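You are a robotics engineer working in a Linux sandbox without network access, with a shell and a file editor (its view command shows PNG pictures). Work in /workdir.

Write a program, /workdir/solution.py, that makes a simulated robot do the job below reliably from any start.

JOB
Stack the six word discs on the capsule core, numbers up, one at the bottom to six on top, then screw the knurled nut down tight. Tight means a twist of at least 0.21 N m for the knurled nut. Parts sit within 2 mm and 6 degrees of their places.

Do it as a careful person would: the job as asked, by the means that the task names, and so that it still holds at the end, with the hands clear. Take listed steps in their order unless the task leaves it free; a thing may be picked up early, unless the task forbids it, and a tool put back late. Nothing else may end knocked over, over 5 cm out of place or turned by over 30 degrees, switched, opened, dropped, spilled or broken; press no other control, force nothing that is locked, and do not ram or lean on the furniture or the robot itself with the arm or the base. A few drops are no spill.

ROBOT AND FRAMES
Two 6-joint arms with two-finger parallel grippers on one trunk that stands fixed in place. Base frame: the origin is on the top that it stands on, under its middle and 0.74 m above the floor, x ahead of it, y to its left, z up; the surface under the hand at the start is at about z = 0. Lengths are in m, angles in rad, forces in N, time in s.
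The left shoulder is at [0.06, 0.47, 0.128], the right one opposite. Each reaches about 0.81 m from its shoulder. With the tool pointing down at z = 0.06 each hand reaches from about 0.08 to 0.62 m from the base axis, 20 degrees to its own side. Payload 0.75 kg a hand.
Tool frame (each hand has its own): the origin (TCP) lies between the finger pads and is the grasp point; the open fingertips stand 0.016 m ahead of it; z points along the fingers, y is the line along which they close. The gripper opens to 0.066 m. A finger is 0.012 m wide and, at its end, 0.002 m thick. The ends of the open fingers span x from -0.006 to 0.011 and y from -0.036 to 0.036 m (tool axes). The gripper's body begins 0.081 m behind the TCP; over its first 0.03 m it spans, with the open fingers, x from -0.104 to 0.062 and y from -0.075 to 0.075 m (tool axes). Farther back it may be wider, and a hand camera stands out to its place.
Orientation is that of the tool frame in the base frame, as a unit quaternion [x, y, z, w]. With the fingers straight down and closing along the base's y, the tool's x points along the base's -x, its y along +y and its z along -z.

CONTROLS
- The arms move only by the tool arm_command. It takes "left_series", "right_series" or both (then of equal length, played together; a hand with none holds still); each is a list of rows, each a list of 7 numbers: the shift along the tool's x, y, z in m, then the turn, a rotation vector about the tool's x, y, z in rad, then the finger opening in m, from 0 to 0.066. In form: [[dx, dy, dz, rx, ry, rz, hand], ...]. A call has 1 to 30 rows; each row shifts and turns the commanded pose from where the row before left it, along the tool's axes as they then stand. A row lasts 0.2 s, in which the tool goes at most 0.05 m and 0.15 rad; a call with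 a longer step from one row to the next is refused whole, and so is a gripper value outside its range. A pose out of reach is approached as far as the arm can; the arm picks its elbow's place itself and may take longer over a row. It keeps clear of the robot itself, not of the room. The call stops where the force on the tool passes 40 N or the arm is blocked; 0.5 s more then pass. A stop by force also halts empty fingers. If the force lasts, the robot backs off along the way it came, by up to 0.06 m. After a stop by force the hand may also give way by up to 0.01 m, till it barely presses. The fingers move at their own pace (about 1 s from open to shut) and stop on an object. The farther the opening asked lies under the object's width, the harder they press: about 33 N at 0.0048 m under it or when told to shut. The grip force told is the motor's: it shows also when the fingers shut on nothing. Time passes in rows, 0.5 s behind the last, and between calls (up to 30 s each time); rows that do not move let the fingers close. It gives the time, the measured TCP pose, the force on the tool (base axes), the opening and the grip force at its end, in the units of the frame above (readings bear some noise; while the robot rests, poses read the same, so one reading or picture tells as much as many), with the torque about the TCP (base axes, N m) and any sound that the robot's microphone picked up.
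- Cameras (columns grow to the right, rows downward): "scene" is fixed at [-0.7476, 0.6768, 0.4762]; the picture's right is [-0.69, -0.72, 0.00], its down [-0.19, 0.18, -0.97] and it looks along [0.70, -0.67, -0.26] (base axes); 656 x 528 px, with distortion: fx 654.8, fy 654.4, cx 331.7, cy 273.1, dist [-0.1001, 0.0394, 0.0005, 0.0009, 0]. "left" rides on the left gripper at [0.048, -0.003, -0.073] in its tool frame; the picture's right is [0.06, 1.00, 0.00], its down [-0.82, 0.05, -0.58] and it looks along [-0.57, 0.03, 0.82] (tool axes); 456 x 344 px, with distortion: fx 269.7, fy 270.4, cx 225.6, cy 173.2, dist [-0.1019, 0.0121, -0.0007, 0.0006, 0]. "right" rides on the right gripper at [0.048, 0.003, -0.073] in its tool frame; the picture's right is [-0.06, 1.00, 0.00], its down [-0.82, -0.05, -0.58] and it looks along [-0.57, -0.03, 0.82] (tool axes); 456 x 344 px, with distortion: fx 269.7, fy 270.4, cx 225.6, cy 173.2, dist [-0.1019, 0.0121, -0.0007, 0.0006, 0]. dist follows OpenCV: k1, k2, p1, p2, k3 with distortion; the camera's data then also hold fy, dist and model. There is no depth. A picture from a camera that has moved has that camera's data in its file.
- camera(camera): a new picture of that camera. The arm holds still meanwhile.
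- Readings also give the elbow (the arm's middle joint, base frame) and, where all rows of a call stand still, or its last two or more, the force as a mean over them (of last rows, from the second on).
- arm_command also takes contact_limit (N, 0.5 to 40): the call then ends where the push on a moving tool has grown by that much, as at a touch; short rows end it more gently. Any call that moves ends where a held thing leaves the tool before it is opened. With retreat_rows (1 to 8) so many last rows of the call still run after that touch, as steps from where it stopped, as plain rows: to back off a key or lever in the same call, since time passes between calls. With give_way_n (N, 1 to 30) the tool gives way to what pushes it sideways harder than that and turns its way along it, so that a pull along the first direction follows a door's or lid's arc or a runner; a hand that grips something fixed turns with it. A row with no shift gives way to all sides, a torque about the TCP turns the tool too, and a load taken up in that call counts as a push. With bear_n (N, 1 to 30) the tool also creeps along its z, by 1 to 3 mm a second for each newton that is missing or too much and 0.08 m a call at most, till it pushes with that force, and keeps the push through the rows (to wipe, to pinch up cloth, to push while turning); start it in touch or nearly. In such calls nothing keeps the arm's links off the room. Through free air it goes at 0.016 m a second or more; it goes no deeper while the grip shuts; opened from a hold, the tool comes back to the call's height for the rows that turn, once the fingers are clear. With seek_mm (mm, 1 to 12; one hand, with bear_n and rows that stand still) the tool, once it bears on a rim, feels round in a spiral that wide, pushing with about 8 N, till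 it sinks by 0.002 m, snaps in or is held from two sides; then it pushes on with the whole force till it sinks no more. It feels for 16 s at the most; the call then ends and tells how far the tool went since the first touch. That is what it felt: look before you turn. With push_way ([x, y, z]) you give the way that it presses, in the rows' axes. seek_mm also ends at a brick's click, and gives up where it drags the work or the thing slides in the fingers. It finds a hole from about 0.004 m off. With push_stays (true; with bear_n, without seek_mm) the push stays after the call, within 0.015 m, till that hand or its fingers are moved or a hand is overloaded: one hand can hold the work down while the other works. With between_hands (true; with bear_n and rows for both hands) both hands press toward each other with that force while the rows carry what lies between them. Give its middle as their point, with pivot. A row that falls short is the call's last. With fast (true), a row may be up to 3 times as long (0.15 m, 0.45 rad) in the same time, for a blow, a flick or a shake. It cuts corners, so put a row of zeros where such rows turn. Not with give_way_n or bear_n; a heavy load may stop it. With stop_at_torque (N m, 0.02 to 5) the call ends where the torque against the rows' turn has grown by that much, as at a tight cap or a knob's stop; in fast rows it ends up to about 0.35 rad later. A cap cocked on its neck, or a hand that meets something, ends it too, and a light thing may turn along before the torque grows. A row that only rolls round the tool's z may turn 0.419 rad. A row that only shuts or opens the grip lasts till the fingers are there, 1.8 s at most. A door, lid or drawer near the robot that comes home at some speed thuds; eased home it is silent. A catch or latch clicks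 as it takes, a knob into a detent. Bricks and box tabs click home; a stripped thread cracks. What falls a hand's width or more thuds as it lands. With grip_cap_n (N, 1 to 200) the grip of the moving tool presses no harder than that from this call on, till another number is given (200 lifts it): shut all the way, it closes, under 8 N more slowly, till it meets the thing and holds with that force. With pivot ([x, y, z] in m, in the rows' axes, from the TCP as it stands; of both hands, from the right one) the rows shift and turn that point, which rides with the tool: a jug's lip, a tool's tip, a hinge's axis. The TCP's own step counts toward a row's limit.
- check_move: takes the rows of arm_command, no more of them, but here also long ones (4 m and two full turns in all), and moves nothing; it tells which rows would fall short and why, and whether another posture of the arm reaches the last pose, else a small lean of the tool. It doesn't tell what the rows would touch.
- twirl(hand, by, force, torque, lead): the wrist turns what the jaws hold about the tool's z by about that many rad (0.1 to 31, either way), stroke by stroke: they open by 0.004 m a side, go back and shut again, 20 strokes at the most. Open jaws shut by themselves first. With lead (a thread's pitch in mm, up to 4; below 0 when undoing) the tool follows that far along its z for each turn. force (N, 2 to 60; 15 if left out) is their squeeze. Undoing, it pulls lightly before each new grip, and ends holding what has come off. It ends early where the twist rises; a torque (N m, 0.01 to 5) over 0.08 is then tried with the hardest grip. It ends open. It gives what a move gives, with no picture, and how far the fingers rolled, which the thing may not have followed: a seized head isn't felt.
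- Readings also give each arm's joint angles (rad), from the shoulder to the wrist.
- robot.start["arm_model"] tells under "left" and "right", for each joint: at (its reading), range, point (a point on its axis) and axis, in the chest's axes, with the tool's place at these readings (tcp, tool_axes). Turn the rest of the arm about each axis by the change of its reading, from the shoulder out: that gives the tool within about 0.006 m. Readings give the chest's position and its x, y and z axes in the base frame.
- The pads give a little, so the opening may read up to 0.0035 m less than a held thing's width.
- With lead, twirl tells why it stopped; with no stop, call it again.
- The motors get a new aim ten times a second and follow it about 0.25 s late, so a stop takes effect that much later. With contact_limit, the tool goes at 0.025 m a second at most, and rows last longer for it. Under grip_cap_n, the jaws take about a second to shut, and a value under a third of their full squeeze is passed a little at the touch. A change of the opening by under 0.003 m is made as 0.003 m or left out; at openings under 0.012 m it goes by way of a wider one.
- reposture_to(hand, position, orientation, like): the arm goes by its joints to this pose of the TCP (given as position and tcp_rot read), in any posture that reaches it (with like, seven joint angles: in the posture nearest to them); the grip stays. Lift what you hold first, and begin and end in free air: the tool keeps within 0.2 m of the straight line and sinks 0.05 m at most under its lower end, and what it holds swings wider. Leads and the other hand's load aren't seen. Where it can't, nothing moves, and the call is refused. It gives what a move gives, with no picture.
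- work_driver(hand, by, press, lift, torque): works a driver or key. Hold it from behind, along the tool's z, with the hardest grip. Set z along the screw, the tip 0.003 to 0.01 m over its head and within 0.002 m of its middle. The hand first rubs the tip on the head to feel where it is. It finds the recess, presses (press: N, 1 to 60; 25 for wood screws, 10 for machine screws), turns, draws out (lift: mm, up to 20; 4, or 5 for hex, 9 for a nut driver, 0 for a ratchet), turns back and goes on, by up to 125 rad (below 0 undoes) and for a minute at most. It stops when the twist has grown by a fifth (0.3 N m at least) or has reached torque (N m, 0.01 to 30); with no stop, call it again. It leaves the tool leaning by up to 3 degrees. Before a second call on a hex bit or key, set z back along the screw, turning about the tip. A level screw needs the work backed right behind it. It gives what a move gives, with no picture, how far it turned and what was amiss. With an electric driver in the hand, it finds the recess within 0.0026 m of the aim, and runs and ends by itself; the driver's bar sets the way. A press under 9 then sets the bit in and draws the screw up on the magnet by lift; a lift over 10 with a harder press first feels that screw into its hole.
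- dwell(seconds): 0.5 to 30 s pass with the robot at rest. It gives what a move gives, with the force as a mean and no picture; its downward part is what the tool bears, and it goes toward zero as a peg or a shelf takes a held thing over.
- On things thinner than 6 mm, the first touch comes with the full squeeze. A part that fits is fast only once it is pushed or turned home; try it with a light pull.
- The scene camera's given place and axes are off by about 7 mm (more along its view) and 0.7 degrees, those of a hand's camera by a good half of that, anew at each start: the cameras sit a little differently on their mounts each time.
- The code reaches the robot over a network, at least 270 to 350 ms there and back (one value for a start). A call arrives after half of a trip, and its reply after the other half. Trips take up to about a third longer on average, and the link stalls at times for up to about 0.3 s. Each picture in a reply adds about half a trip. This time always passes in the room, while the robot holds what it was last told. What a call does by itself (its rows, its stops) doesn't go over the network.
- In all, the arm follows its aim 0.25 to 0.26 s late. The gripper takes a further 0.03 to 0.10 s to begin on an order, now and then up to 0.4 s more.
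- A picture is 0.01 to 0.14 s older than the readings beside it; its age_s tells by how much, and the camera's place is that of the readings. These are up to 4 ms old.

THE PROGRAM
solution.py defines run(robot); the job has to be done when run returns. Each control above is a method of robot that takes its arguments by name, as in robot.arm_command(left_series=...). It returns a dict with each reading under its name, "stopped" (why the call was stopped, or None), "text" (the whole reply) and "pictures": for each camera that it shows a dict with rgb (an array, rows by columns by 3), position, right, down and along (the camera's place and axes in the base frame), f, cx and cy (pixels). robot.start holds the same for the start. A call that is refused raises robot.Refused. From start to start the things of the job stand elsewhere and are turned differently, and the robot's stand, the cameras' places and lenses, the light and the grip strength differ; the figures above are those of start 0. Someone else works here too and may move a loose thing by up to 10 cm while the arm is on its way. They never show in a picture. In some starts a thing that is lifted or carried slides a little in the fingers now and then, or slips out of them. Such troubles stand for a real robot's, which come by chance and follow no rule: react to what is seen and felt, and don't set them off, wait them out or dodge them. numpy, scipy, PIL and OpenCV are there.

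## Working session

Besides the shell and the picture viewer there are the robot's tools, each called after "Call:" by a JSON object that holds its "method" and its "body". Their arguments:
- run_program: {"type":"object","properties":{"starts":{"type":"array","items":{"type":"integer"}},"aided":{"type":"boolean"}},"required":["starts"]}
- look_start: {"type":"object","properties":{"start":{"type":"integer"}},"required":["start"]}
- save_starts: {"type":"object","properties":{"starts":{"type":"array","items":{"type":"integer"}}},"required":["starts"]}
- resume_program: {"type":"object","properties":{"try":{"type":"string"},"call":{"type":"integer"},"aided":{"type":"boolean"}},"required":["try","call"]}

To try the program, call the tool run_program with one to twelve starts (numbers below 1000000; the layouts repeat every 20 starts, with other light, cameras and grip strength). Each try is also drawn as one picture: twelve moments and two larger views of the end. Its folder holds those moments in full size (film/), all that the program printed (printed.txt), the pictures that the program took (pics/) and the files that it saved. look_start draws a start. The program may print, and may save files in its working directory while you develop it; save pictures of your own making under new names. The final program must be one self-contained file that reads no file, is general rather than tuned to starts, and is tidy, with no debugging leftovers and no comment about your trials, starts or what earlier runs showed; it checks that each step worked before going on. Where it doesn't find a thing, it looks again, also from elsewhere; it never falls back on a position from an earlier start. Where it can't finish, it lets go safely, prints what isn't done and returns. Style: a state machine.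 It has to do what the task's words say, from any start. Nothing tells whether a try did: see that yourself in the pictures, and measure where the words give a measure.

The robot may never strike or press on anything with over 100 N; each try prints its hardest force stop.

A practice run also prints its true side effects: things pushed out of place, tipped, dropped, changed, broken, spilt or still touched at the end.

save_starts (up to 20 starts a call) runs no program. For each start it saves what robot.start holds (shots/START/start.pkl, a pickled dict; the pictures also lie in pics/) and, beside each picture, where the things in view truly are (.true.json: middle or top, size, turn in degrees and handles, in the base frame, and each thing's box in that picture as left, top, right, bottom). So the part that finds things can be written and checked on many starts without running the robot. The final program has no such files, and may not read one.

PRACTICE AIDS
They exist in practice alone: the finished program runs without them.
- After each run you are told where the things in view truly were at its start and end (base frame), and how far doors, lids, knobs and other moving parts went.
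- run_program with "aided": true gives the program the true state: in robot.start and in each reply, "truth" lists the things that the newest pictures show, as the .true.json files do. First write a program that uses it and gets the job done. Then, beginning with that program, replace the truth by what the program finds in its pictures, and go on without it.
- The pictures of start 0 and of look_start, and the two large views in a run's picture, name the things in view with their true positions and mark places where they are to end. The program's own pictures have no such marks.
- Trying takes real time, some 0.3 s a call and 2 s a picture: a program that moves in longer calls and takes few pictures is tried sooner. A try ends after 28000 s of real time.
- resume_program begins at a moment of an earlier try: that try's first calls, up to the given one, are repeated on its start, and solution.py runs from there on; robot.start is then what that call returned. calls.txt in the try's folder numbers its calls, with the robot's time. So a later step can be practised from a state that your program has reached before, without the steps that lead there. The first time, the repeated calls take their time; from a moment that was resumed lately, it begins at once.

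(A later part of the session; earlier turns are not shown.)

```bash
cd /workdir && ls -la . src dev runs && cat src/10_head.py
```

```text
.:
total 68
drwxr-xr-x  8 agent agent  4096 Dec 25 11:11 .
drwxr-xr-x 22 root  root   4096 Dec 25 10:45 ..
drwxr-xr-x  2 agent agent  4096 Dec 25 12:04 dev
drwxr-xr-x  2 agent agent  4096 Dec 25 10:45 pics
drwxr-xr-x 19 agent agent  4096 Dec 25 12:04 runs
drwxr-xr-x 22 agent agent  4096 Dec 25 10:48 shots
-rw-r--r--  1 agent agent 36217 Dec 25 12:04 solution.py
drwxr-xr-x  2 agent agent  4096 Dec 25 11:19 src
drwxr-xr-x  3 agent agent  4096 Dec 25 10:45 start0

dev:
total 11972
drwxr-xr-x 2 agent agent    4096 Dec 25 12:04 .
drwxr-xr-x 8 agent agent    4096 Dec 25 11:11 ..
-rw-r--r-- 1 agent agent     516 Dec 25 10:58 a1.py
-rw-r--r-- 1 agent agent    2695 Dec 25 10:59 a2.py
-rw-r--r-- 1 agent agent    5371 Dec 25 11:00 a3.py
-rw-r--r-- 1 agent agent    1156 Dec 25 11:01 a4.py
-rw-r--r-- 1 agent agent     705 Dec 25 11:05 a5.py
-rw-r--r-- 1 agent agent    3177 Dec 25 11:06 a6.py
-rw-r--r-- 1 agent agent     527 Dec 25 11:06 a7.py
-rw-r--r-- 1 agent agent    1940 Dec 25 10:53 base.py
-rw-r--r-- 1 agent agent     316 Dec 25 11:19 build.py
-rw-r--r-- 1 agent agent    3934 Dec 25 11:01 hold4.pkl
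-rw-r--r-- 1 agent agent    1233 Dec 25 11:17 k1.py
-rw-r--r-- 1 agent agent     548 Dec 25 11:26 k2.py
-rw-r--r-- 1 agent agent     928 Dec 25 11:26 k3.py
-rw-r--r-- 1 agent agent    1129 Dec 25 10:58 kin.py
-rw-r--r-- 1 agent agent     833 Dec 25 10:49 lay.py
-rw-r--r-- 1 agent agent    1098 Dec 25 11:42 lg.py
-rw-r--r-- 1 agent agent 1579735 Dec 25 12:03 m.png
-rw-r--r-- 1 agent agent  840449 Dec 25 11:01 m2.png
-rw-r--r-- 1 agent agent     803 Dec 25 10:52 mont.py
-rw-r--r-- 1 agent agent     588 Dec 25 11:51 n1.py
-rw-r--r-- 1 agent agent     726 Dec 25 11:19 p1.py
-rw-r--r-- 1 agent agent     694 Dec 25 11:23 p2.py
-rw-r--r-- 1 agent agent     959 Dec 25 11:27 p3.py
-rw-r--r-- 1 agent agent    2583 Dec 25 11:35 p4.py
-rw-r--r-- 1 agent agent    2484 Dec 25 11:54 p5.py
-rw-r--r-- 1 agent agent    1189 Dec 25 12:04 p6.py
-rw-r--r-- 1 agent agent    8418 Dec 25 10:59 pnp4.pkl
-rw-r--r-- 1 agent agent 1855640 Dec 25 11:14 sc0.png
-rw-r--r-- 1 agent agent 1948858 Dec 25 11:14 sc12.png
-rw-r--r-- 1 agent agent 1945867 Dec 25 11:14 sc16.png
-rw-r--r-- 1 agent agent 2020171 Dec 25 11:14 sc4.png
-rw-r--r-- 1 agent agent 1897711 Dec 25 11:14 sc8.png
-rw-r--r-- 1 agent agent    1471 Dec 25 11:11 t1.py
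-rw-r--r-- 1 agent agent    1342 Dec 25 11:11 t2.py
-rw-r--r-- 1 agent agent    1305 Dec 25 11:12 t3.py
-rw-r--r-- 1 agent agent     637 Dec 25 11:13 t4.py
-rw-r--r-- 1 agent agent     145 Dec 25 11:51 tail.py
-rw-r--r-- 1 agent agent    1831 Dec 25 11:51 trace.py
-rw-r--r-- 1 agent agent    1325 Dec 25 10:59 vis.py

runs:
total 76
drwxr-xr-x 19 agent agent 4096 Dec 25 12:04 .
drwxr-xr-x  8 agent agent 4096 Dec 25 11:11 ..
drwxr-xr-x  3 agent agent 4096 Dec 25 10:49 002_start1
drwxr-xr-x  4 agent agent 4096 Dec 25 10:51 003_start1
drwxr-xr-x  4 agent agent 4096 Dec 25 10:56 004_start13
drwxr-xr-x  4 agent agent 4096 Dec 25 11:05 005_start0
drwxr-xr-x  4 agent agent 4096 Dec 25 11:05 005_start2
drwxr-xr-x  4 agent agent 4096 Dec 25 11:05 005_start3
drwxr-xr-x  4 agent agent 4096 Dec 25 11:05 005_start5
drwxr-xr-x  4 agent agent 4096 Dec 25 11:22 006_start21
drwxr-xr-x  4 agent agent 4096 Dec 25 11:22 006_start30
drwxr-xr-x  4 agent agent 4096 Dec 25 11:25 007_start21
drwxr-xr-x  4 agent agent 4096 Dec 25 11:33 008_start21
drwxr-xr-x  4 agent agent 4096 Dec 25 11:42 009_start21
drwxr-xr-x  4 agent agent 4096 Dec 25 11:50 010_start21
drwxr-xr-x  3 agent agent 4096 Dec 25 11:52 011_start21
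drwxr-xr-x  4 agent agent 4096 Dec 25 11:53 012_start21
drwxr-xr-x  4 agent agent 4096 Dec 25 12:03 013_start21
drwxr-xr-x  4 agent agent 4096 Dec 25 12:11 014_start21

src:
total 48
drwxr-xr-x 2 agent agent  4096 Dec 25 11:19 .
drwxr-xr-x 8 agent agent  4096 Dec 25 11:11 ..
-rw-r--r-- 1 agent agent  4406 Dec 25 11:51 10_head.py
-rw-r--r-- 1 agent agent 19391 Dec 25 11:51 20_vision.py
-rw-r--r-- 1 agent agent  9249 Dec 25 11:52 30_arm.py
"""Stack the six word discs on the capsule core, then screw the knurled nut down tight.

The hand cameras find every part by fitting its outline. Each grasp and each placement is
measured against the fingers in the same picture, so errors of the arm's readings drop out.
Lengths are in metres and angles in radians.
"""
from dataclasses import dataclass

import cv2
import numpy as np
from scipy.spatial.transform import Rotation

UP = np.array([0.0, 0.0, 1.0])

# The parts. Discs go by their numbers, one to six; the leaflet gives the colour of each.
NUT = 7
DISC_HUES = {1: 42.0, 2: 275.0, 3: 213.0, 4: 130.0, 5: 345.0}
GREY_DISC = 6
DISC_RADIUS, DISC_THICKNESS, HOLE_RADIUS = 0.015, 0.003, 0.0042
NUT_RADIUS, NUT_HEIGHT = 0.014, 0.014
NUT_FLAT_RADIUS, KNURL_RADIUS, NUT_BEVEL = 0.0126, 0.0138, 0.0011
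POST_HEIGHT = 0.017
CORE_SEAT, CORE_TIP, SHAFT_RADIUS = 0.021, 0.048, 0.004

# The gripper: widest opening, fingertips ahead of the TCP, and the outline of a fingertip
# as (x, y beyond the pad's face, z) in the tool frame.
WIDE_OPEN = 0.066
FINGERTIP = 0.016
FINGER_OUTLINE = np.array([[0.0099, 0.0053, 0.008], [0.0088, 0.0001, 0.016],
                           [-0.0016, 0.0001, 0.016], [-0.0038, 0.0001, 0.0038]])

# The arms: a row's longest step, the longest span from shoulder to wrist that is used, the joints'
# dead bands (the shoulder's for each metre of reach) and the least turn worth asking of each.
MOST_ROWS, ROW_SHIFT, ROW_TURN = 30, 0.048, 0.12
LONGEST_STRETCH = 0.597
DEAD_BANDS = np.array([0.0062, 0.056, 0.013, 0.010, 0.009, 0.008])
LEAST_TURNS = np.array([0.001, 0.002, 0.003, 0.005, 0.005, 0.01])
BEARING_FORCE = 7.0

# The part of the table that is searched: x from, x to, y from, y to.
WORK_AREA = (-0.04, 0.47, -0.46, 0.46)


# ---------------------------------------------------------------- geometry

def turn(vector):
    return cv2.Rodrigues(np.asarray(vector, float))[0]


def turn_vector(matrix):
    return Rotation.from_matrix(matrix).as_rotvec()


def proper(matrix):
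    """The rotation nearest to a matrix of rounded readings."""
    return Rotation.from_matrix(matrix).as_matrix()


def unit(vectors):
    return vectors / np.maximum(np.linalg.norm(vectors, axis=-1, keepdims=True), 1e-12)


def swing_onto(direction, goal):
    """The least rotation that takes one unit vector onto another."""
    axis = np.cross(direction, goal)
    return turn(unit(axis) * np.arctan2(np.linalg.norm(axis), direction @ goal))


def flat_distance(a, b):
    return float(np.hypot(a[0] - b[0], a[1] - b[1]))


def wrap(angle):
    return (angle + np.pi) % (2 * np.pi) - np.pi


def slant(axes):
    """The angle between a part's own z axis and the vertical."""
    return float(np.arccos(np.clip(axes[2, 2], -1, 1)))


def ring(radius, z=0.0, sides=48, y=0.0):
    angles = np.arange(sides) * 2 * np.pi / sides
    return np.c_[radius * np.cos(angles), y + radius * np.sin(angles), np.full(sides, z)]


def prism(radius, bottom, top, sides=48, y=0.0):
    return np.vstack([ring(radius, bottom, sides, y), ring(radius, top, sides, y)])


def box(xs, ys, zs):
    return np.array([[x, y, z] for x in xs for y in ys for z in zs])


@dataclass
class Pose:
    position: np.ndarray
    axes: np.ndarray

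    def place(self, points):
        return self.position + points @ self.axes.T

    def local(self, points):
        return (points - self.position) @ self.axes

    def carry(self, other):
        return Pose(self.place(other.position), self.axes @ other.axes)

    def relative(self, other):
        return Pose(self.local(other.position), self.axes.T @ other.axes)


def upright(position, yaw=0.0):
    return Pose(np.asarray(position, float), turn(UP * yaw))


# The holder of the core, about the core's axis on the table: plate, flange, hex collar; bolts.
HOLDER_SOLIDS = [box((-0.012, 0.012), (-0.044, 0.044), (0.0, 0.003)), prism(0.026, 0.0, 0.008),
                 prism(0.02656, 0.008, 0.0182, 6)]
HOLDER_BOLTS = [ring(0.0045, 0.006, 24, y) for y in (-0.0342, 0.0342)]


def part_height(part):
    return NUT_HEIGHT if part == NUT else DISC_THICKNESS


def part_radius(part):
    return NUT_RADIUS if part == NUT else DISC_RADIUS


def part_solid(part):
    """A disc or the nut, about the middle of its top face."""
    return prism(part_radius(part), -part_height(part), 0.0)


def part_name(part):
    return "the knurled nut" if part == NUT else f"disc {part}"
```

```bash
cd /workdir && cat src/20_vision.py
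```

```text
# ---------------------------------------------------------------- pictures

class Picture:
    """A hand camera's picture, with the poses of the camera and the tool when it was taken."""

    def __init__(self, data, camera, tool, gap):
        self.image = np.asarray(data["rgb"], np.float32)
        self.crisp = self.image - cv2.GaussianBlur(self.image, (0, 0), 3.0)
        self.focal = np.array([data["f"], data.get("fy", data["f"])], float)
        self.centre = np.array([data["cx"], data["cy"]], float)
        self.lens = np.array(data.get("dist", np.zeros(5)), float)
        self.camera, self.tool, self.gap = camera, tool, gap
        brightness = self.image.mean(axis=2)
        bright = brightness > 0.65 * np.percentile(brightness, 90)
        self.white = np.median(self.image[bright], axis=0)
        self.level = float(self.white.mean())
        self.fingers = self.mask([])
        for side in (1, -1):
            a, b, c, d = self.project(tool.place(finger_outline(gap, side)))
            wedge = np.array([b + 900 * unit(a - b), b, c, c + 900 * unit(d - c)])
            cv2.fillConvexPoly(self.fingers, np.round(wedge).astype(np.int32), 1)
        self.fingers = cv2.dilate(self.fingers, np.ones((7, 7), np.uint8))

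    def project(self, points):
        local = self.camera.local(points)
        depth = np.maximum(local[..., 2], 0.01)
        x, y = np.clip(local[..., 0] / depth, -1.5, 1.5), np.clip(local[..., 1] / depth, -1.5, 1.5)
        k1, k2, p1, p2, k3 = self.lens
        r = x * x + y * y
        gain = 1 + r * (k1 + r * (k2 + r * k3))
        u = x * gain + 2 * p1 * x * y + p2 * (r + 2 * x * x)
        v = y * gain + p1 * (r + 2 * y * y) + 2 * p2 * x * y
        return np.stack([u, v], axis=-1) * self.focal + self.centre

    def pixel_size(self, point):
        return float(self.camera.local(point)[2] / self.focal[0])

    def sample(self, pixels, crisp=False):
        """The colours at these pixels; if crisp, less the soft shading around them."""
        grid = pixels.astype(np.float32).reshape(pixels.shape[0], -1, 2)
        values = cv2.remap(self.crisp if crisp else self.image, grid, None, cv2.INTER_LINEAR, borderMode=cv2.BORDER_REPLICATE)
        return values.reshape(pixels.shape[:-1] + (3,))

    def mask(self, solids, margin=0):
        """The pixels that these convex solids cover."""
        covered = np.zeros(self.image.shape[:2], np.uint8)
        for solid in solids:
            hull = cv2.convexHull(np.round(self.project(solid) * 16).astype(np.int32))
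            cv2.fillConvexPoly(covered, hull, 1, shift=4)
        return cv2.dilate(covered, np.ones((2 * margin + 1,) * 2, np.uint8))

    def shows(self, pixels, hidden):
        """Which of these pixels lie in the picture and outside the mask."""
        height, width = hidden.shape
        u, v = np.round(pixels[..., 0]).astype(int), np.round(pixels[..., 1]).astype(int)
        inside = (u > 2) & (u < width - 3) & (v > 2) & (v < height - 3)
        return inside & (hidden[np.clip(v, 0, height - 1), np.clip(u, 0, width - 1)] == 0)

    def outline(self, pose, solid, spacing=2.5):
        """Points on a convex solid's outline, in its own frame, with their outward normals."""
        pixels = self.project(pose.place(solid))
        first = cv2.convexHull(pixels.astype(np.float32), returnPoints=False).ravel()
        second = np.roll(first, -1)
        sides = pixels[second] - pixels[first]
        lengths = np.maximum(np.linalg.norm(sides, axis=1), 1e-6)
        ends = np.cumsum(lengths)
        along = np.linspace(0, ends[-1], int(np.clip(ends[-1] / spacing, 24, 200)), endpoint=False)
        side = np.searchsorted(ends, along, side="right")
        share = (1 - (ends[side] - along) / lengths[side])[:, None]
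        normals = unit(sides[side][:, ::-1] * [1, -1])
        return solid[first[side]] * (1 - share) + solid[second[side]] * share, normals

    def edges(self, pixels, normals, reach, polarity):
        """The offset of the edge along each normal, and its contrast.

        Polarity 1 asks for an edge that is brighter outside, -1 darker outside, 0 for any.
        """
        steps = np.arange(-reach - 1.5, reach + 1.51, 0.5)
        lines = pixels[:, None] + steps[None, :, None] * normals[:, None]
        sideways = normals[:, None, ::-1] * [1, -1]
        profile = sum(self.sample(lines + shift * sideways) for shift in (-1, 0, 1)) / 3
        change, steps = profile[:, 3:] - profile[:, :-3], (steps[3:] + steps[:-3]) / 2
        polarity = np.broadcast_to(polarity, len(pixels))[:, None]
        slope = np.where(polarity == 0, np.linalg.norm(change, axis=2) / np.sqrt(3),
                         change.mean(axis=2) * polarity)
        peaks = (slope[:, 1:-1] >= slope[:, :-2]) & (slope[:, 1:-1] >= slope[:, 2:])
        merit = np.where(peaks, slope[:, 1:-1], 0) * np.exp(-0.5 * (steps[1:-1] / reach) ** 2)
        best, rows = merit.argmax(axis=1) + 1, np.arange(len(pixels))
        before, peak, after = (slope[rows, best + k] for k in (-1, 0, 1))
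        fraction = (after - before) / np.maximum(2 * (2 * peak - before - after), 1e-6)
        contrast = np.where(merit.max(axis=1) > 0, peak, 0) / self.level
        return steps[best] + 0.5 * np.clip(fraction, -1, 1), contrast

    def plan_view(self, z, cell, hidden):
        """The picture laid out on the level z: its points, their colours and which are seen."""
        x, y, height = self.camera.position - z * UP
        span = 1.35 * height
        xs = np.arange(max(WORK_AREA[0], x - span), min(WORK_AREA[1], x + span), cell)
        ys = np.arange(max(WORK_AREA[2], y - span), min(WORK_AREA[3], y + span), cell)
        points = np.stack(np.broadcast_arrays(xs[None], ys[:, None], z), axis=-1)
        pixels = self.project(points)
        seen = self.shows(pixels, hidden) & (np.hypot(points[..., 0] - x, points[..., 1] - y) < span)
        return points, self.sample(pixels), seen


def camera_pose(data):
    return Pose(np.array(data["position"]), proper(np.array([data["right"], data["down"], data["along"]]).T))


def finger_outline(gap, side):
    return (FINGER_OUTLINE + [0, gap / 2, 0]) * [1, side, 1]


def strongest(score, least, spacing, most):
    """The row and column of the highest local peaks of a score map."""
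    peaks = (score >= cv2.dilate(score, np.ones((spacing, spacing), np.uint8))) & (score > least)
    return sorted(zip(*np.nonzero(peaks)), key=lambda cell: -score[cell])[:most]


@dataclass
class Fit:
    pose: Pose
    support: float   # the share of the visible outline that lies on an edge
    visible: float   # the share of the outline that is in view


def slide_onto_edges(picture, pose, contour, reach):
    """Shift a model across the view to where most of its outline lies on edges."""
    points, normals, polarity, _ = contour(pose)
    if len(points) < 12:
        return pose
    pixels = picture.project(pose.place(points))
    steps = np.arange(-reach, reach + 0.1, 1.5)
    shifts = np.stack(np.meshgrid(steps, steps), axis=-1).reshape(-1, 1, 2)
    change = picture.sample(pixels + shifts + 1.5 * normals) - picture.sample(pixels + shifts - 1.5 * normals)
    slope = np.where(polarity == 0, np.linalg.norm(change, axis=2) / np.sqrt(3), change.mean(axis=2) * polarity)
    best = shifts[np.tanh(slope / (0.15 * picture.level)).mean(axis=1).argmax(), 0]
    shift = picture.camera.axes[:, :2] @ best * picture.pixel_size(pose.position)
    return Pose(pose.position + shift, pose.axes)


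def fit_contour(picture, pose, contour, reaches, shift_slack, turn_slack, least_contrast):
    """Move a model until its outline lies on the picture's edges.

    contour(pose) gives the visible outline's points, normals and polarities, and its share of
    the whole. The slacks tell how far the model may plausibly be from the pose given.
    """
    guess = pose
    stiffness = 1 / np.r_[np.broadcast_to(shift_slack, 3), np.broadcast_to(turn_slack, 3)] ** 2
    for reach in reaches:
        points, normals, polarity, visible = contour(pose)
        if len(points) < 12:
            return Fit(pose, 0.0, 0.0)
        pixels = picture.project(pose.place(points))
        offsets, contrast = picture.edges(pixels, normals, reach, polarity)
        targets = pixels + offsets[:, None] * normals
        trust = np.clip(contrast / least_contrast - 0.7, 0, 1)
        for _ in range(4):
            world = pose.place(points)
            pixels = picture.project(world)
            miss = ((targets - pixels) * normals).sum(axis=1)
            slopes = np.stack([((picture.project(world + 1e-5 * axis) - pixels) * normals).sum(axis=1) / 1e-5
                               for axis in np.eye(3)], axis=1)
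            slopes = np.hstack([slopes, np.cross(world - pose.position, slopes)])
            weights = trust / (1 + (miss / (0.25 * reach)) ** 2)
            drift = np.r_[pose.position - guess.position, turn_vector(pose.axes @ guess.axes.T)]
            step = np.linalg.solve(slopes.T @ (slopes * weights[:, None]) + np.diag(stiffness),
                                   slopes.T @ (weights * miss) - stiffness * drift)
            pose = Pose(pose.position + step[:3], turn(step[3:]) @ pose.axes)
    return Fit(pose, float(np.mean((contrast > least_contrast) & (np.abs(miss) < 0.9))), visible)


# ---------------------------------------------------------------- what the pictures show

def fit_fingers(picture):
    """Where the fingertips, and so the tool, truly are in the picture."""
    def contour(pose):
        points, normals = [], []
        for side in (1, -1):
            corners = finger_outline(picture.gap, side)
            pixels = picture.project(pose.place(corners))
            for k in range(3):
                share = np.linspace(0.14, 0.86, 16)[:, None]
                points.append(corners[k] * (1 - share) + corners[k + 1] * share)
                normals.append(np.tile(unit(pixels[k + 1] - pixels[k])[::-1] * [-side, side], (16, 1)))
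        return np.vstack(points), np.vstack(normals), np.ones(96), 1.0

    pose = slide_onto_edges(picture, picture.tool, contour, 30)
    return fit_contour(picture, pose, contour, (9, 5, 3, 2, 2), 0.01, 1e-5, 0.08)


def fit_holder(picture, pose, covers, turn_slack, search):
    """Fit the core's holder; covers are solids that may stand in front of it."""
    hidden = picture.fingers | picture.mask(covers, 4)

    def contour(pose):
        solids = [pose.place(solid) for solid in HOLDER_SOLIDS]
        body = picture.mask(solids)
        collar = picture.mask(solids[1:] + [pose.place(prism(SHAFT_RADIUS, 0, CORE_TIP, 12))], 2)
        pieces, whole = [], 0
        for solid, polarity in [(s, 1) for s in HOLDER_SOLIDS] + [(b, -1) for b in HOLDER_BOLTS]:
            points, normals = picture.outline(pose, solid)
            pixels = picture.project(pose.place(points))
            beside = np.clip(pixels + 2 * normals, 3, np.array(body.shape[::-1]) - 4)
            outer = picture.shows(beside, body if polarity > 0 else collar)
            keep = outer & picture.shows(pixels, hidden)
            pieces.append((points[keep], normals[keep], np.full(keep.sum(), polarity)))
            whole += outer.sum()
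        points, normals, polarity = (np.concatenate(column) for column in zip(*pieces))
        return points, normals, polarity, len(points) / max(whole, len(points), 1)

    pose = slide_onto_edges(picture, pose, contour, search / picture.pixel_size(pose.position))
    return fit_contour(picture, pose, contour, (7, 5, 3, 2, 2), 0.02, turn_slack, 0.05)


def find_holder(picture):
    """The best fit of the holder anywhere in the picture, or None."""
    cell = 0.002
    points, colours, seen = picture.plan_view(0.008, cell, picture.fingers)
    darkness = (np.clip((0.5 - colours.mean(axis=2) / picture.level) / 0.12, -1, 1) * seen).astype(np.float32)
    x, y = np.meshgrid(np.arange(-30, 31) * cell, np.arange(-30, 31) * cell)
    yaws, scores = np.radians(np.arange(0, 180, 12)), []
    for yaw in yaws:
        across, along = x * np.cos(yaw) + y * np.sin(yaw), y * np.cos(yaw) - x * np.sin(yaw)
        beyond = np.minimum(np.hypot(x, y) - 0.026, np.maximum(abs(across) - 0.012, abs(along) - 0.044))
        inner, outer = (beyond < -0.001) & (np.hypot(x, y) > 0.019), (beyond > 0.004) & (beyond < 0.012)
        scores.append(cv2.filter2D(darkness, -1, inner / inner.sum() - outer / outer.sum(),
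                                   borderType=cv2.BORDER_CONSTANT))
    scores, fits = np.array(scores), []
    for peak in strongest(scores.max(axis=0), 0.8, 15, 4):
        guess = upright(points[peak] * [1, 1, 0], yaws[scores[:, peak[0], peak[1]].argmax()])
        fit = fit_holder(picture, guess, [], (0.03, 0.03, 0.2), 0.01)
        fit = fit_holder(picture, fit.pose, [], (0.03, 0.03, 0.1), 0.0)
        if fit.support > 0.7 and fit.visible > 0.6 and abs(fit.pose.position[2]) < 0.04 and slant(fit.pose.axes) < 0.2:
            fits.append(fit)
    return max(fits, key=lambda fit: fit.support * fit.visible, default=None)


def part_contour(picture, part, pose, hidden):
    """A disc's rim and hole; the nut's flat top, the knurl's upper edge and the wall's outline."""
    if part == NUT:
        points, normals = picture.outline(pose, prism(KNURL_RADIUS, NUT_BEVEL - NUT_HEIGHT, -NUT_BEVEL))
        wall = points[:, 2] < -2 * NUT_BEVEL
        pieces = [picture.outline(pose, ring(NUT_FLAT_RADIUS)), picture.outline(pose, ring(KNURL_RADIUS, -NUT_BEVEL)),
                  (points[wall], normals[wall])]
    else:
        pieces = [picture.outline(pose, ring(radius)) for radius in (DISC_RADIUS, HOLE_RADIUS)]
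    points, normals = (np.concatenate(column) for column in zip(*pieces))
    keep = picture.shows(picture.project(pose.place(points)), hidden)
    return points[keep], normals[keep], np.zeros(keep.sum()), keep.mean()


def search_part(picture, part, pose, hidden, across, along, grain=0.8):
    """Try a part at all places within these distances across and along the line of sight."""
    points, normals, _, visible = part_contour(picture, part, pose, hidden)
    if len(points) < 12:
        return Fit(pose, 0.0, 0.0)
    size, sight = picture.pixel_size(pose.position), unit(pose.position - picture.camera.position)
    middle = picture.project(pose.position)
    spokes = picture.project(pose.place(points)) - middle
    distance = np.linalg.norm(pose.position - picture.camera.position)
    step = max(grain, across / size / 12)
    steps = np.arange(-int(across / size / step), int(across / size / step) + 1) * step
    shifts = np.stack(np.meshgrid(steps, steps), axis=-1).reshape(-1, 1, 2)
    best = Fit(pose, -1.0, visible)
    for farther in np.linspace(-along, along, 2 * int(along / distance * np.abs(spokes).max() / grain) + 3):
        pixels = middle + spokes * distance / (distance + farther) + shifts
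        inner, on, outer = (picture.sample(pixels + offset * normals, True) for offset in (-1.2, 0, 1.2))
        contrast = (cv2.blur(outer - inner, (3, 1)) ** 2).sum(axis=2)
        if part == NUT:
            contrast += 2 * ((outer + inner - 2 * on) ** 2).sum(axis=2)
        score = np.tanh(np.sqrt(contrast) / (0.12 * picture.level)).mean(axis=1)
        if score.max() > best.support:
            shift = picture.camera.axes[:, :2] @ shifts[score.argmax(), 0] * size * (1 + farther / distance)
            best = Fit(Pose(pose.position + sight * farther + shift, pose.axes), float(score.max()), visible)
    return best


def fit_part(picture, part, pose, hidden, across, along, turn_slack=0.01):
    """Fit a disc or the nut near this pose of its top face."""
    pose = search_part(picture, part, pose, hidden, across, along).pose
    if part == NUT:
        size = picture.pixel_size(pose.position)
        return search_part(picture, part, pose, hidden, 1.6 * size, 8 * size, 0.2)
    return fit_contour(picture, pose, lambda pose: part_contour(picture, part, pose, hidden),
                       (2, 1.5, 1.5), 0.003, turn_slack, 0.02)


def read_face(picture, pose, hidden):
    """The colour of a round face against the table's white, and how much print it bears."""
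    pixels = picture.project(pose.place(np.vstack([ring(r) for r in np.linspace(0.0058, 0.0118, 6)])))
    seen = picture.shows(pixels, hidden).reshape(6, -1)
    if seen.mean() < 0.2:
        return np.zeros(3), 0.0
    colours = picture.sample(pixels).reshape(6, -1, 3) / picture.white
    shade = colours.mean(axis=2)
    detail = np.abs(shade - (np.roll(shade, 3, axis=1) + np.roll(shade, -3, axis=1)) / 2)
    colour = np.median(colours[seen], axis=0)
    return colour, float(np.percentile(detail[seen], 80) / max(colour.mean(), 0.05))


def disc_by_colour(colour):
    """The number of the coloured disc that has this colour; None for a grey."""
    hue, saturation, _ = cv2.cvtColor(np.float32([[colour]]), cv2.COLOR_RGB2HSV)[0, 0]
    if saturation < 0.2:
        return None
    return min(DISC_HUES, key=lambda disc: abs(wrap(np.radians(hue - DISC_HUES[disc]))))


def round_spots(picture, hidden):
    """Rough poses of whatever is round and about as wide as a disc, best first."""
    level = 0.014
    cell = float(np.clip(0.005 * (picture.camera.position[2] - level), 0.0008, 0.0014))
    points, colours, seen = picture.plan_view(level, cell, hidden)
    colours = cv2.GaussianBlur(colours / picture.level, (0, 0), 0.8)
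    dx, dy = (cv2.Sobel(colours, cv2.CV_32F, *order, scale=0.125) for order in ((1, 0), (0, 1)))
    weight = (seen / ((dx * dx + dy * dy).sum(axis=2) + 0.025 ** 2)).astype(np.float32)
    cosine, sine = (dx * dx - dy * dy).sum(axis=2) * weight, (2 * dx * dy).sum(axis=2) * weight
    half = int(0.021 / cell)
    x, y = np.meshgrid(np.arange(-half, half + 1) * cell, np.arange(-half, half + 1) * cell)
    radii, scores, bearing = np.arange(0.0125, 0.0181, 0.0011), [], 2 * np.arctan2(y, x)
    for radius in radii:
        band = np.exp(-0.5 * ((np.hypot(x, y) - radius) / 0.0006) ** 2)
        scores.append(sum(cv2.filter2D(field, -1, band * wave / band.sum(), borderType=cv2.BORDER_CONSTANT)
                          for field, wave in ((cosine, np.cos(bearing)), (sine, np.sin(bearing)))))
    return [points[peak] for peak in strongest(np.max(scores, axis=0), 0.25, int(0.016 / cell), 14)]


@dataclass
class Sighting:
    part: int
    fit: Fit
    printed: bool


def find_parts(picture, hidden):
    """The discs and the nut that the picture shows, by part."""
    found, eye = {}, picture.camera.position
    for point in round_spots(picture, hidden):
        def fitted(part):
            across = 0.005 if part == NUT else 0.002
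            return fit_part(picture, part, upright(point), hidden, across, 0.17 * np.linalg.norm(point - eye))

        fit = fitted(GREY_DISC)
        colour, print_ = read_face(picture, fit.pose, hidden)
        part = disc_by_colour(colour)
        if part is None:
            part = GREY_DISC if print_ > 0.08 and fit.support > 0.7 else NUT
        if part == NUT:
            fit = fitted(NUT)
            colour, print_ = read_face(picture, fit.pose, hidden)
        plausible = (fit.support > (0.45 if part == NUT else 0.6) and fit.visible > 0.6 and colour.max() > 0.3
                     and -0.03 < fit.pose.position[2] < 0.06)
        if plausible and (part not in found or fit.support > found[part].fit.support):
            found[part] = Sighting(part, fit, print_ > 0.08)
    return found
```

```bash
cd /workdir && cat src/30_arm.py && cat dev/build.py dev/trace.py dev/tail.py
```

```text
# ---------------------------------------------------------------- the arms

class Trouble(Exception):
    """A step did not work; the message tells what was seen or felt."""


class Chain:
    """The kinematics of one arm, by its six driven joints."""

    def __init__(self, model, chest):
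        driven = [k for k, axis in enumerate(model["axis"]) if any(axis)]
        self.driven = driven
        self.rest = np.array(model["at"])[driven]
        self.points = np.array(model["point"])[driven] + chest
        self.axes = unit(np.array(model["axis"])[driven])
        self.limits = np.array(model["range"])[driven]
        self.tool = Pose(np.array(model["tcp"]) + chest, proper(np.array(model["tool_axes"]).T))
        self.shoulder = self.points[1]
        self.wrist = self.tool.local(self.points[4])

    def forward(self, angles):
        """The tool's pose, and how it moves and turns with each joint."""
        link, axes, points = Pose(np.zeros(3), np.eye(3)), [], []
        for axis, point, angle in zip(self.axes, self.points, angles - self.rest):
            axes.append(link.axes @ axis)
            points.append(link.place(point))
            swing = turn(axis * angle)
            link = link.carry(Pose(point - swing @ point, swing))
        pose = link.carry(self.tool)
        return pose, np.hstack([np.cross(axes, pose.position - np.array(points)), axes]).T

    def inverse(self, pose, angles):
        for _ in range(40):
            now, slopes = self.forward(angles)
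            miss = np.r_[pose.position - now.position, turn_vector(pose.axes @ now.axes.T)]
            step = np.linalg.solve(slopes.T @ slopes + 1e-7 * np.eye(6), slopes.T @ miss)
            angles = angles + step * min(1, 0.25 / max(np.abs(step).max(), 1e-9))
            if np.abs(step).max() < 1e-6:
                break
        return angles

    def stretch(self, pose):
        return float(np.linalg.norm(pose.place(self.wrist) - self.shoulder))

    def within_reach(self, pose):
        """This pose, drawn toward the shoulder as far as the arm needs."""
        span = pose.place(self.wrist) - self.shoulder
        flat = np.hypot(span[0], span[1])
        room = np.sqrt(max(LONGEST_STRETCH ** 2 - span[2] ** 2, 0.0))
        return Pose(pose.position - span * [1, 1, 0] * max(0.0, 1 - room / flat), pose.axes)


def between(start, goal, pace):
    """Poses on the straight way from start to goal, at most a row's step apart."""
    shift, swing = goal.position - start.position, turn_vector(goal.axes @ start.axes.T)
    count = max(1, int(np.ceil(max(np.linalg.norm(shift) / pace, np.linalg.norm(swing) / ROW_TURN) - 1e-6)))
    return [Pose(start.position + shift * share, turn(swing * share) @ start.axes)
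            for share in np.arange(1, count + 1) / count]


class Arm:
    """One arm with its gripper and camera.

    The hand truly leans a few degrees from its readings. Its pose is given with that lean taken
    out, as far as the pictures have told it.
    """

    def __init__(self, robot, side):
        self.robot, self.side = robot, side
        self.outward = 1 if side == "left" else -1
        self.chain = Chain(robot.start["arm_model"][side], np.array(robot.start["chest position"]))
        self.opening, self.tilt, self.mounts = WIDE_OPEN, np.eye(3), []
        self.read(robot.start)
        self.forget_command()
        reply = robot.camera(camera=side)
        self.mount = self.pose.relative(camera_pose(reply["pictures"][side]))
        self.calibrate(self.picture(reply))

    @property
    def pose(self):
        return Pose(self.reading.position, self.tilt @ self.reading.axes)

    def read(self, reply):
        self.reading = Pose(np.array(reply[f"{self.side}_position"]),
                            Rotation.from_quat(reply[f"{self.side}_tcp_rot"]).as_matrix())
        self.angles = self.chain.inverse(self.reading, np.array(reply[f"{self.side}_joint angles"])[self.chain.driven])
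        self.gap = reply[f"{self.side}_finger_gap"]
        self.force = np.array(reply[f"{self.side}_contact_force"])
        self.moment = np.array(reply[f"{self.side}_moment"])

    def forget_command(self):
        self.command, self.pushing = self.angles, np.full(6, 0.5)

    def picture(self, reply):
        return Picture(reply["pictures"][self.side], self.pose.carry(self.mount), self.pose, self.gap)

    def look(self):
        return self.picture(self.robot.camera(camera=self.side))

    def calibrate(self, picture):
        """Learn the camera's place on the hand from a picture of the open fingers."""
        fit = fit_fingers(picture)
        if fit.support > 0.9:
            self.mounts.append(fit.pose.relative(picture.camera).position)
            self.mount = Pose(np.median(self.mounts, axis=0), self.mount.axes)

    def level(self, seen):
        """Learn the hand's lean from a thing that stands upright; gives that thing's pose anew."""
        local = self.pose.relative(seen)
        self.tilt = swing_onto(seen.axes[:, 2], UP) @ self.tilt
        return self.pose.carry(local)

    def stance(self, lean=0.0):
        """Fingers down and closing along x, leaning away from the shoulder by this much."""
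        return turn(UP * -self.outward * np.pi / 2) @ turn([0, -lean, 0]) @ np.diag([-1.0, 1.0, -1.0])

    def dead_bands(self, pose):
        bands = DEAD_BANDS.copy()
        bands[1] *= flat_distance(pose.position, self.chain.shoulder)
        return bands

    def send(self, commands, rest=0, **options):
        """Play joint commands as rows; gives the reason of a stop, or None."""
        aim, rows = self.chain.forward(self.command)[0], []
        for command in commands:
            for pose in between(aim, self.chain.forward(command)[0], ROW_SHIFT):
                step = aim.relative(pose)
                rows.append([*step.position.tolist(), *turn_vector(step.axes).tolist(), self.opening])
                aim = pose
            self.pushing = np.clip(self.pushing + (command - self.command) / self.dead_bands(aim), 0, 1)
            self.command = command
        rows += [[0.0] * 6 + [self.opening]] * rest
        for first in range(0, len(rows), MOST_ROWS):
            reply = self.robot.arm_command(**{f"{self.side}_series": rows[first:first + MOST_ROWS]}, **options)
            self.read(reply)
            if reply["stopped"] or "out of reach" in reply["text"]:
                self.forget_command()
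                return reply["stopped"] or "a pose was out of reach"
        return None

    def glide(self, goals, pace, **options):
        """Go along straight lines through these poses; gives the reason of a stop, or None.

        A joint only moves once its command has crossed a dead band of friction, so the command
        is led ahead on the side toward which the joint is to move.
        """
        angles, pushing, start, commands = self.angles, self.pushing, self.reading, []
        lead = self.command - angles + (1 - pushing) * self.dead_bands(start)
        for goal in goals:
            goal = Pose(goal.position, self.tilt.T @ goal.axes)
            for pose in between(start, goal, pace):
                wanted = self.chain.inverse(self.chain.within_reach(pose), angles)
                if np.any(wanted < self.chain.limits[:, 0] + 0.02) or np.any(wanted > self.chain.limits[:, 1] - 0.02):
                    raise Trouble(f"the {self.side} arm cannot take a pose on its way")
                moving = np.abs(wanted - angles) > LEAST_TURNS
                pushing = np.where(moving, wanted > angles, pushing)
                offset = lead - (1 - pushing) * self.dead_bands(pose)
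                if not commands:
                    commands.append(angles + offset)
                angles = np.where(moving, wanted, angles)
                commands.append(angles + offset)
            start = goal
        return self.send(commands, rest=1, **options)

    def go(self, *goals, pace=0.025):
        stop = self.glide(goals, pace)
        if stop:
            raise Trouble(stop)

    def travel(self, goal, height):
        """Go to a pose by way of this height."""
        ends = [pose for pose in (self.pose, goal) if pose.position[2] < height]
        self.go(*[Pose(np.r_[pose.position[:2], height], pose.axes) for pose in ends], goal)

    def nudge(self, shift, rows=1):
        """Shift the command a little."""
        aim = self.chain.forward(self.command)[0]
        stop = self.send([self.chain.inverse(self.chain.within_reach(Pose(aim.position + shift * share, aim.axes)), self.command)
                          for share in np.arange(1, rows + 1) / rows])
        if stop:
            raise Trouble(stop)

    def settle(self, position, across, along):
        """Correct by the readings until the TCP is this near to a place, across and in height."""
        for _ in range(8):
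            miss = position - self.pose.position
            if np.hypot(miss[0], miss[1]) < across and abs(miss[2]) < along:
                return True
            if self.force[2] > BEARING_FORCE and miss[2] < 0:
                break
            self.nudge(np.clip(miss, -0.004, 0.004))
        return False

    def grip(self, opening, **options):
        self.opening = opening
        self.send([], rest=1, **options)
import sys,glob
# usage: build.py [final | extra dev files...]
parts=sorted(glob.glob('/workdir/src/*.py'))
s=''.join(open(p).read() for p in parts)
if sys.argv[1:]!=['final']:
    for f in ['dev/trace.py']+sys.argv[1:]+['dev/tail.py']: s+='\n\n'+open('/workdir/'+f).read()
open('/workdir/solution.py','w').write(s)
import pickle, traceback
np.set_printoptions(precision=1, suppress=True, linewidth=220)
LOG=[]; CALLS=[0]; TRUTH={}; VERBOSE=[False]
def mm(v): return np.round(np.asarray(v)*1000,1)
def deg(R): return np.round(np.degrees(turn_vector(R)),1)
class Spy:
    def __init__(s,robot): s._r=robot; s.start=robot.start; s.Refused=robot.Refused; LOG.append(('start',robot.start)); TRUTH['now']=robot.start.get('truth')
    def __getattr__(s,name):
        f=getattr(s._r,name)
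        def call(**k):
            r=f(**k); CALLS[0]+=1
            if name=='camera': TRUTH['now']=r.get('truth')
            else: LOG.append((name,k,r,CALLS[0]))
            if r.get('stopped') or name not in('camera','arm_command') or any(w in r['text'] for w in('sound','heard','reach')):
                print('   [%d] %s:'%(CALLS[0],name),r.get('stopped'),{a:b for a,b in r.items() if not a.startswith(('left_','right_','chest')) and a not in('text','pictures','truth','stopped') and 'joints allow' not in a})
            return r
        return call

_picture=Arm.picture
def picture(self,reply):
    p=_picture(self,reply); p.call=CALLS[0]
    LOG.append(('look',self.side,reply['pictures'][self.side],[(q.position,q.axes) for q in(p.camera,p.tool)],p.gap,TRUTH['now'],CALLS[0]))
    return p
Arm.picture=picture
_glide=Arm.glide
def glide(self,goals,pace,**o):
    s=_glide(self,goals,pace,**o); g=goals[-1]
    if VERBOSE[0]: print('   [%d] %s -> %s err %s %s F %s gap %.1f'%(CALLS[0],self.side[0],mm(g.position),mm(self.pose.position-g.position),deg(self.pose.axes@g.axes.T),self.force,self.gap*1000))
    return s
Arm.glide=glide
def show(tag,f,frame=None):
    p=f.pose if frame is None else frame.relative(f.pose)
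    print('   [%d] %s s%.2f v%.2f %s axis %s'%(CALLS[0],tag,f.support,f.visible,mm(p.position),np.round(np.degrees(p.axes[:2,2]),1)))
_run=run
def run(robot):
    try: _run(Spy(robot))
    except Exception: print(traceback.format_exc())
    pickle.dump(LOG,open('log.pkl','wb'))
```

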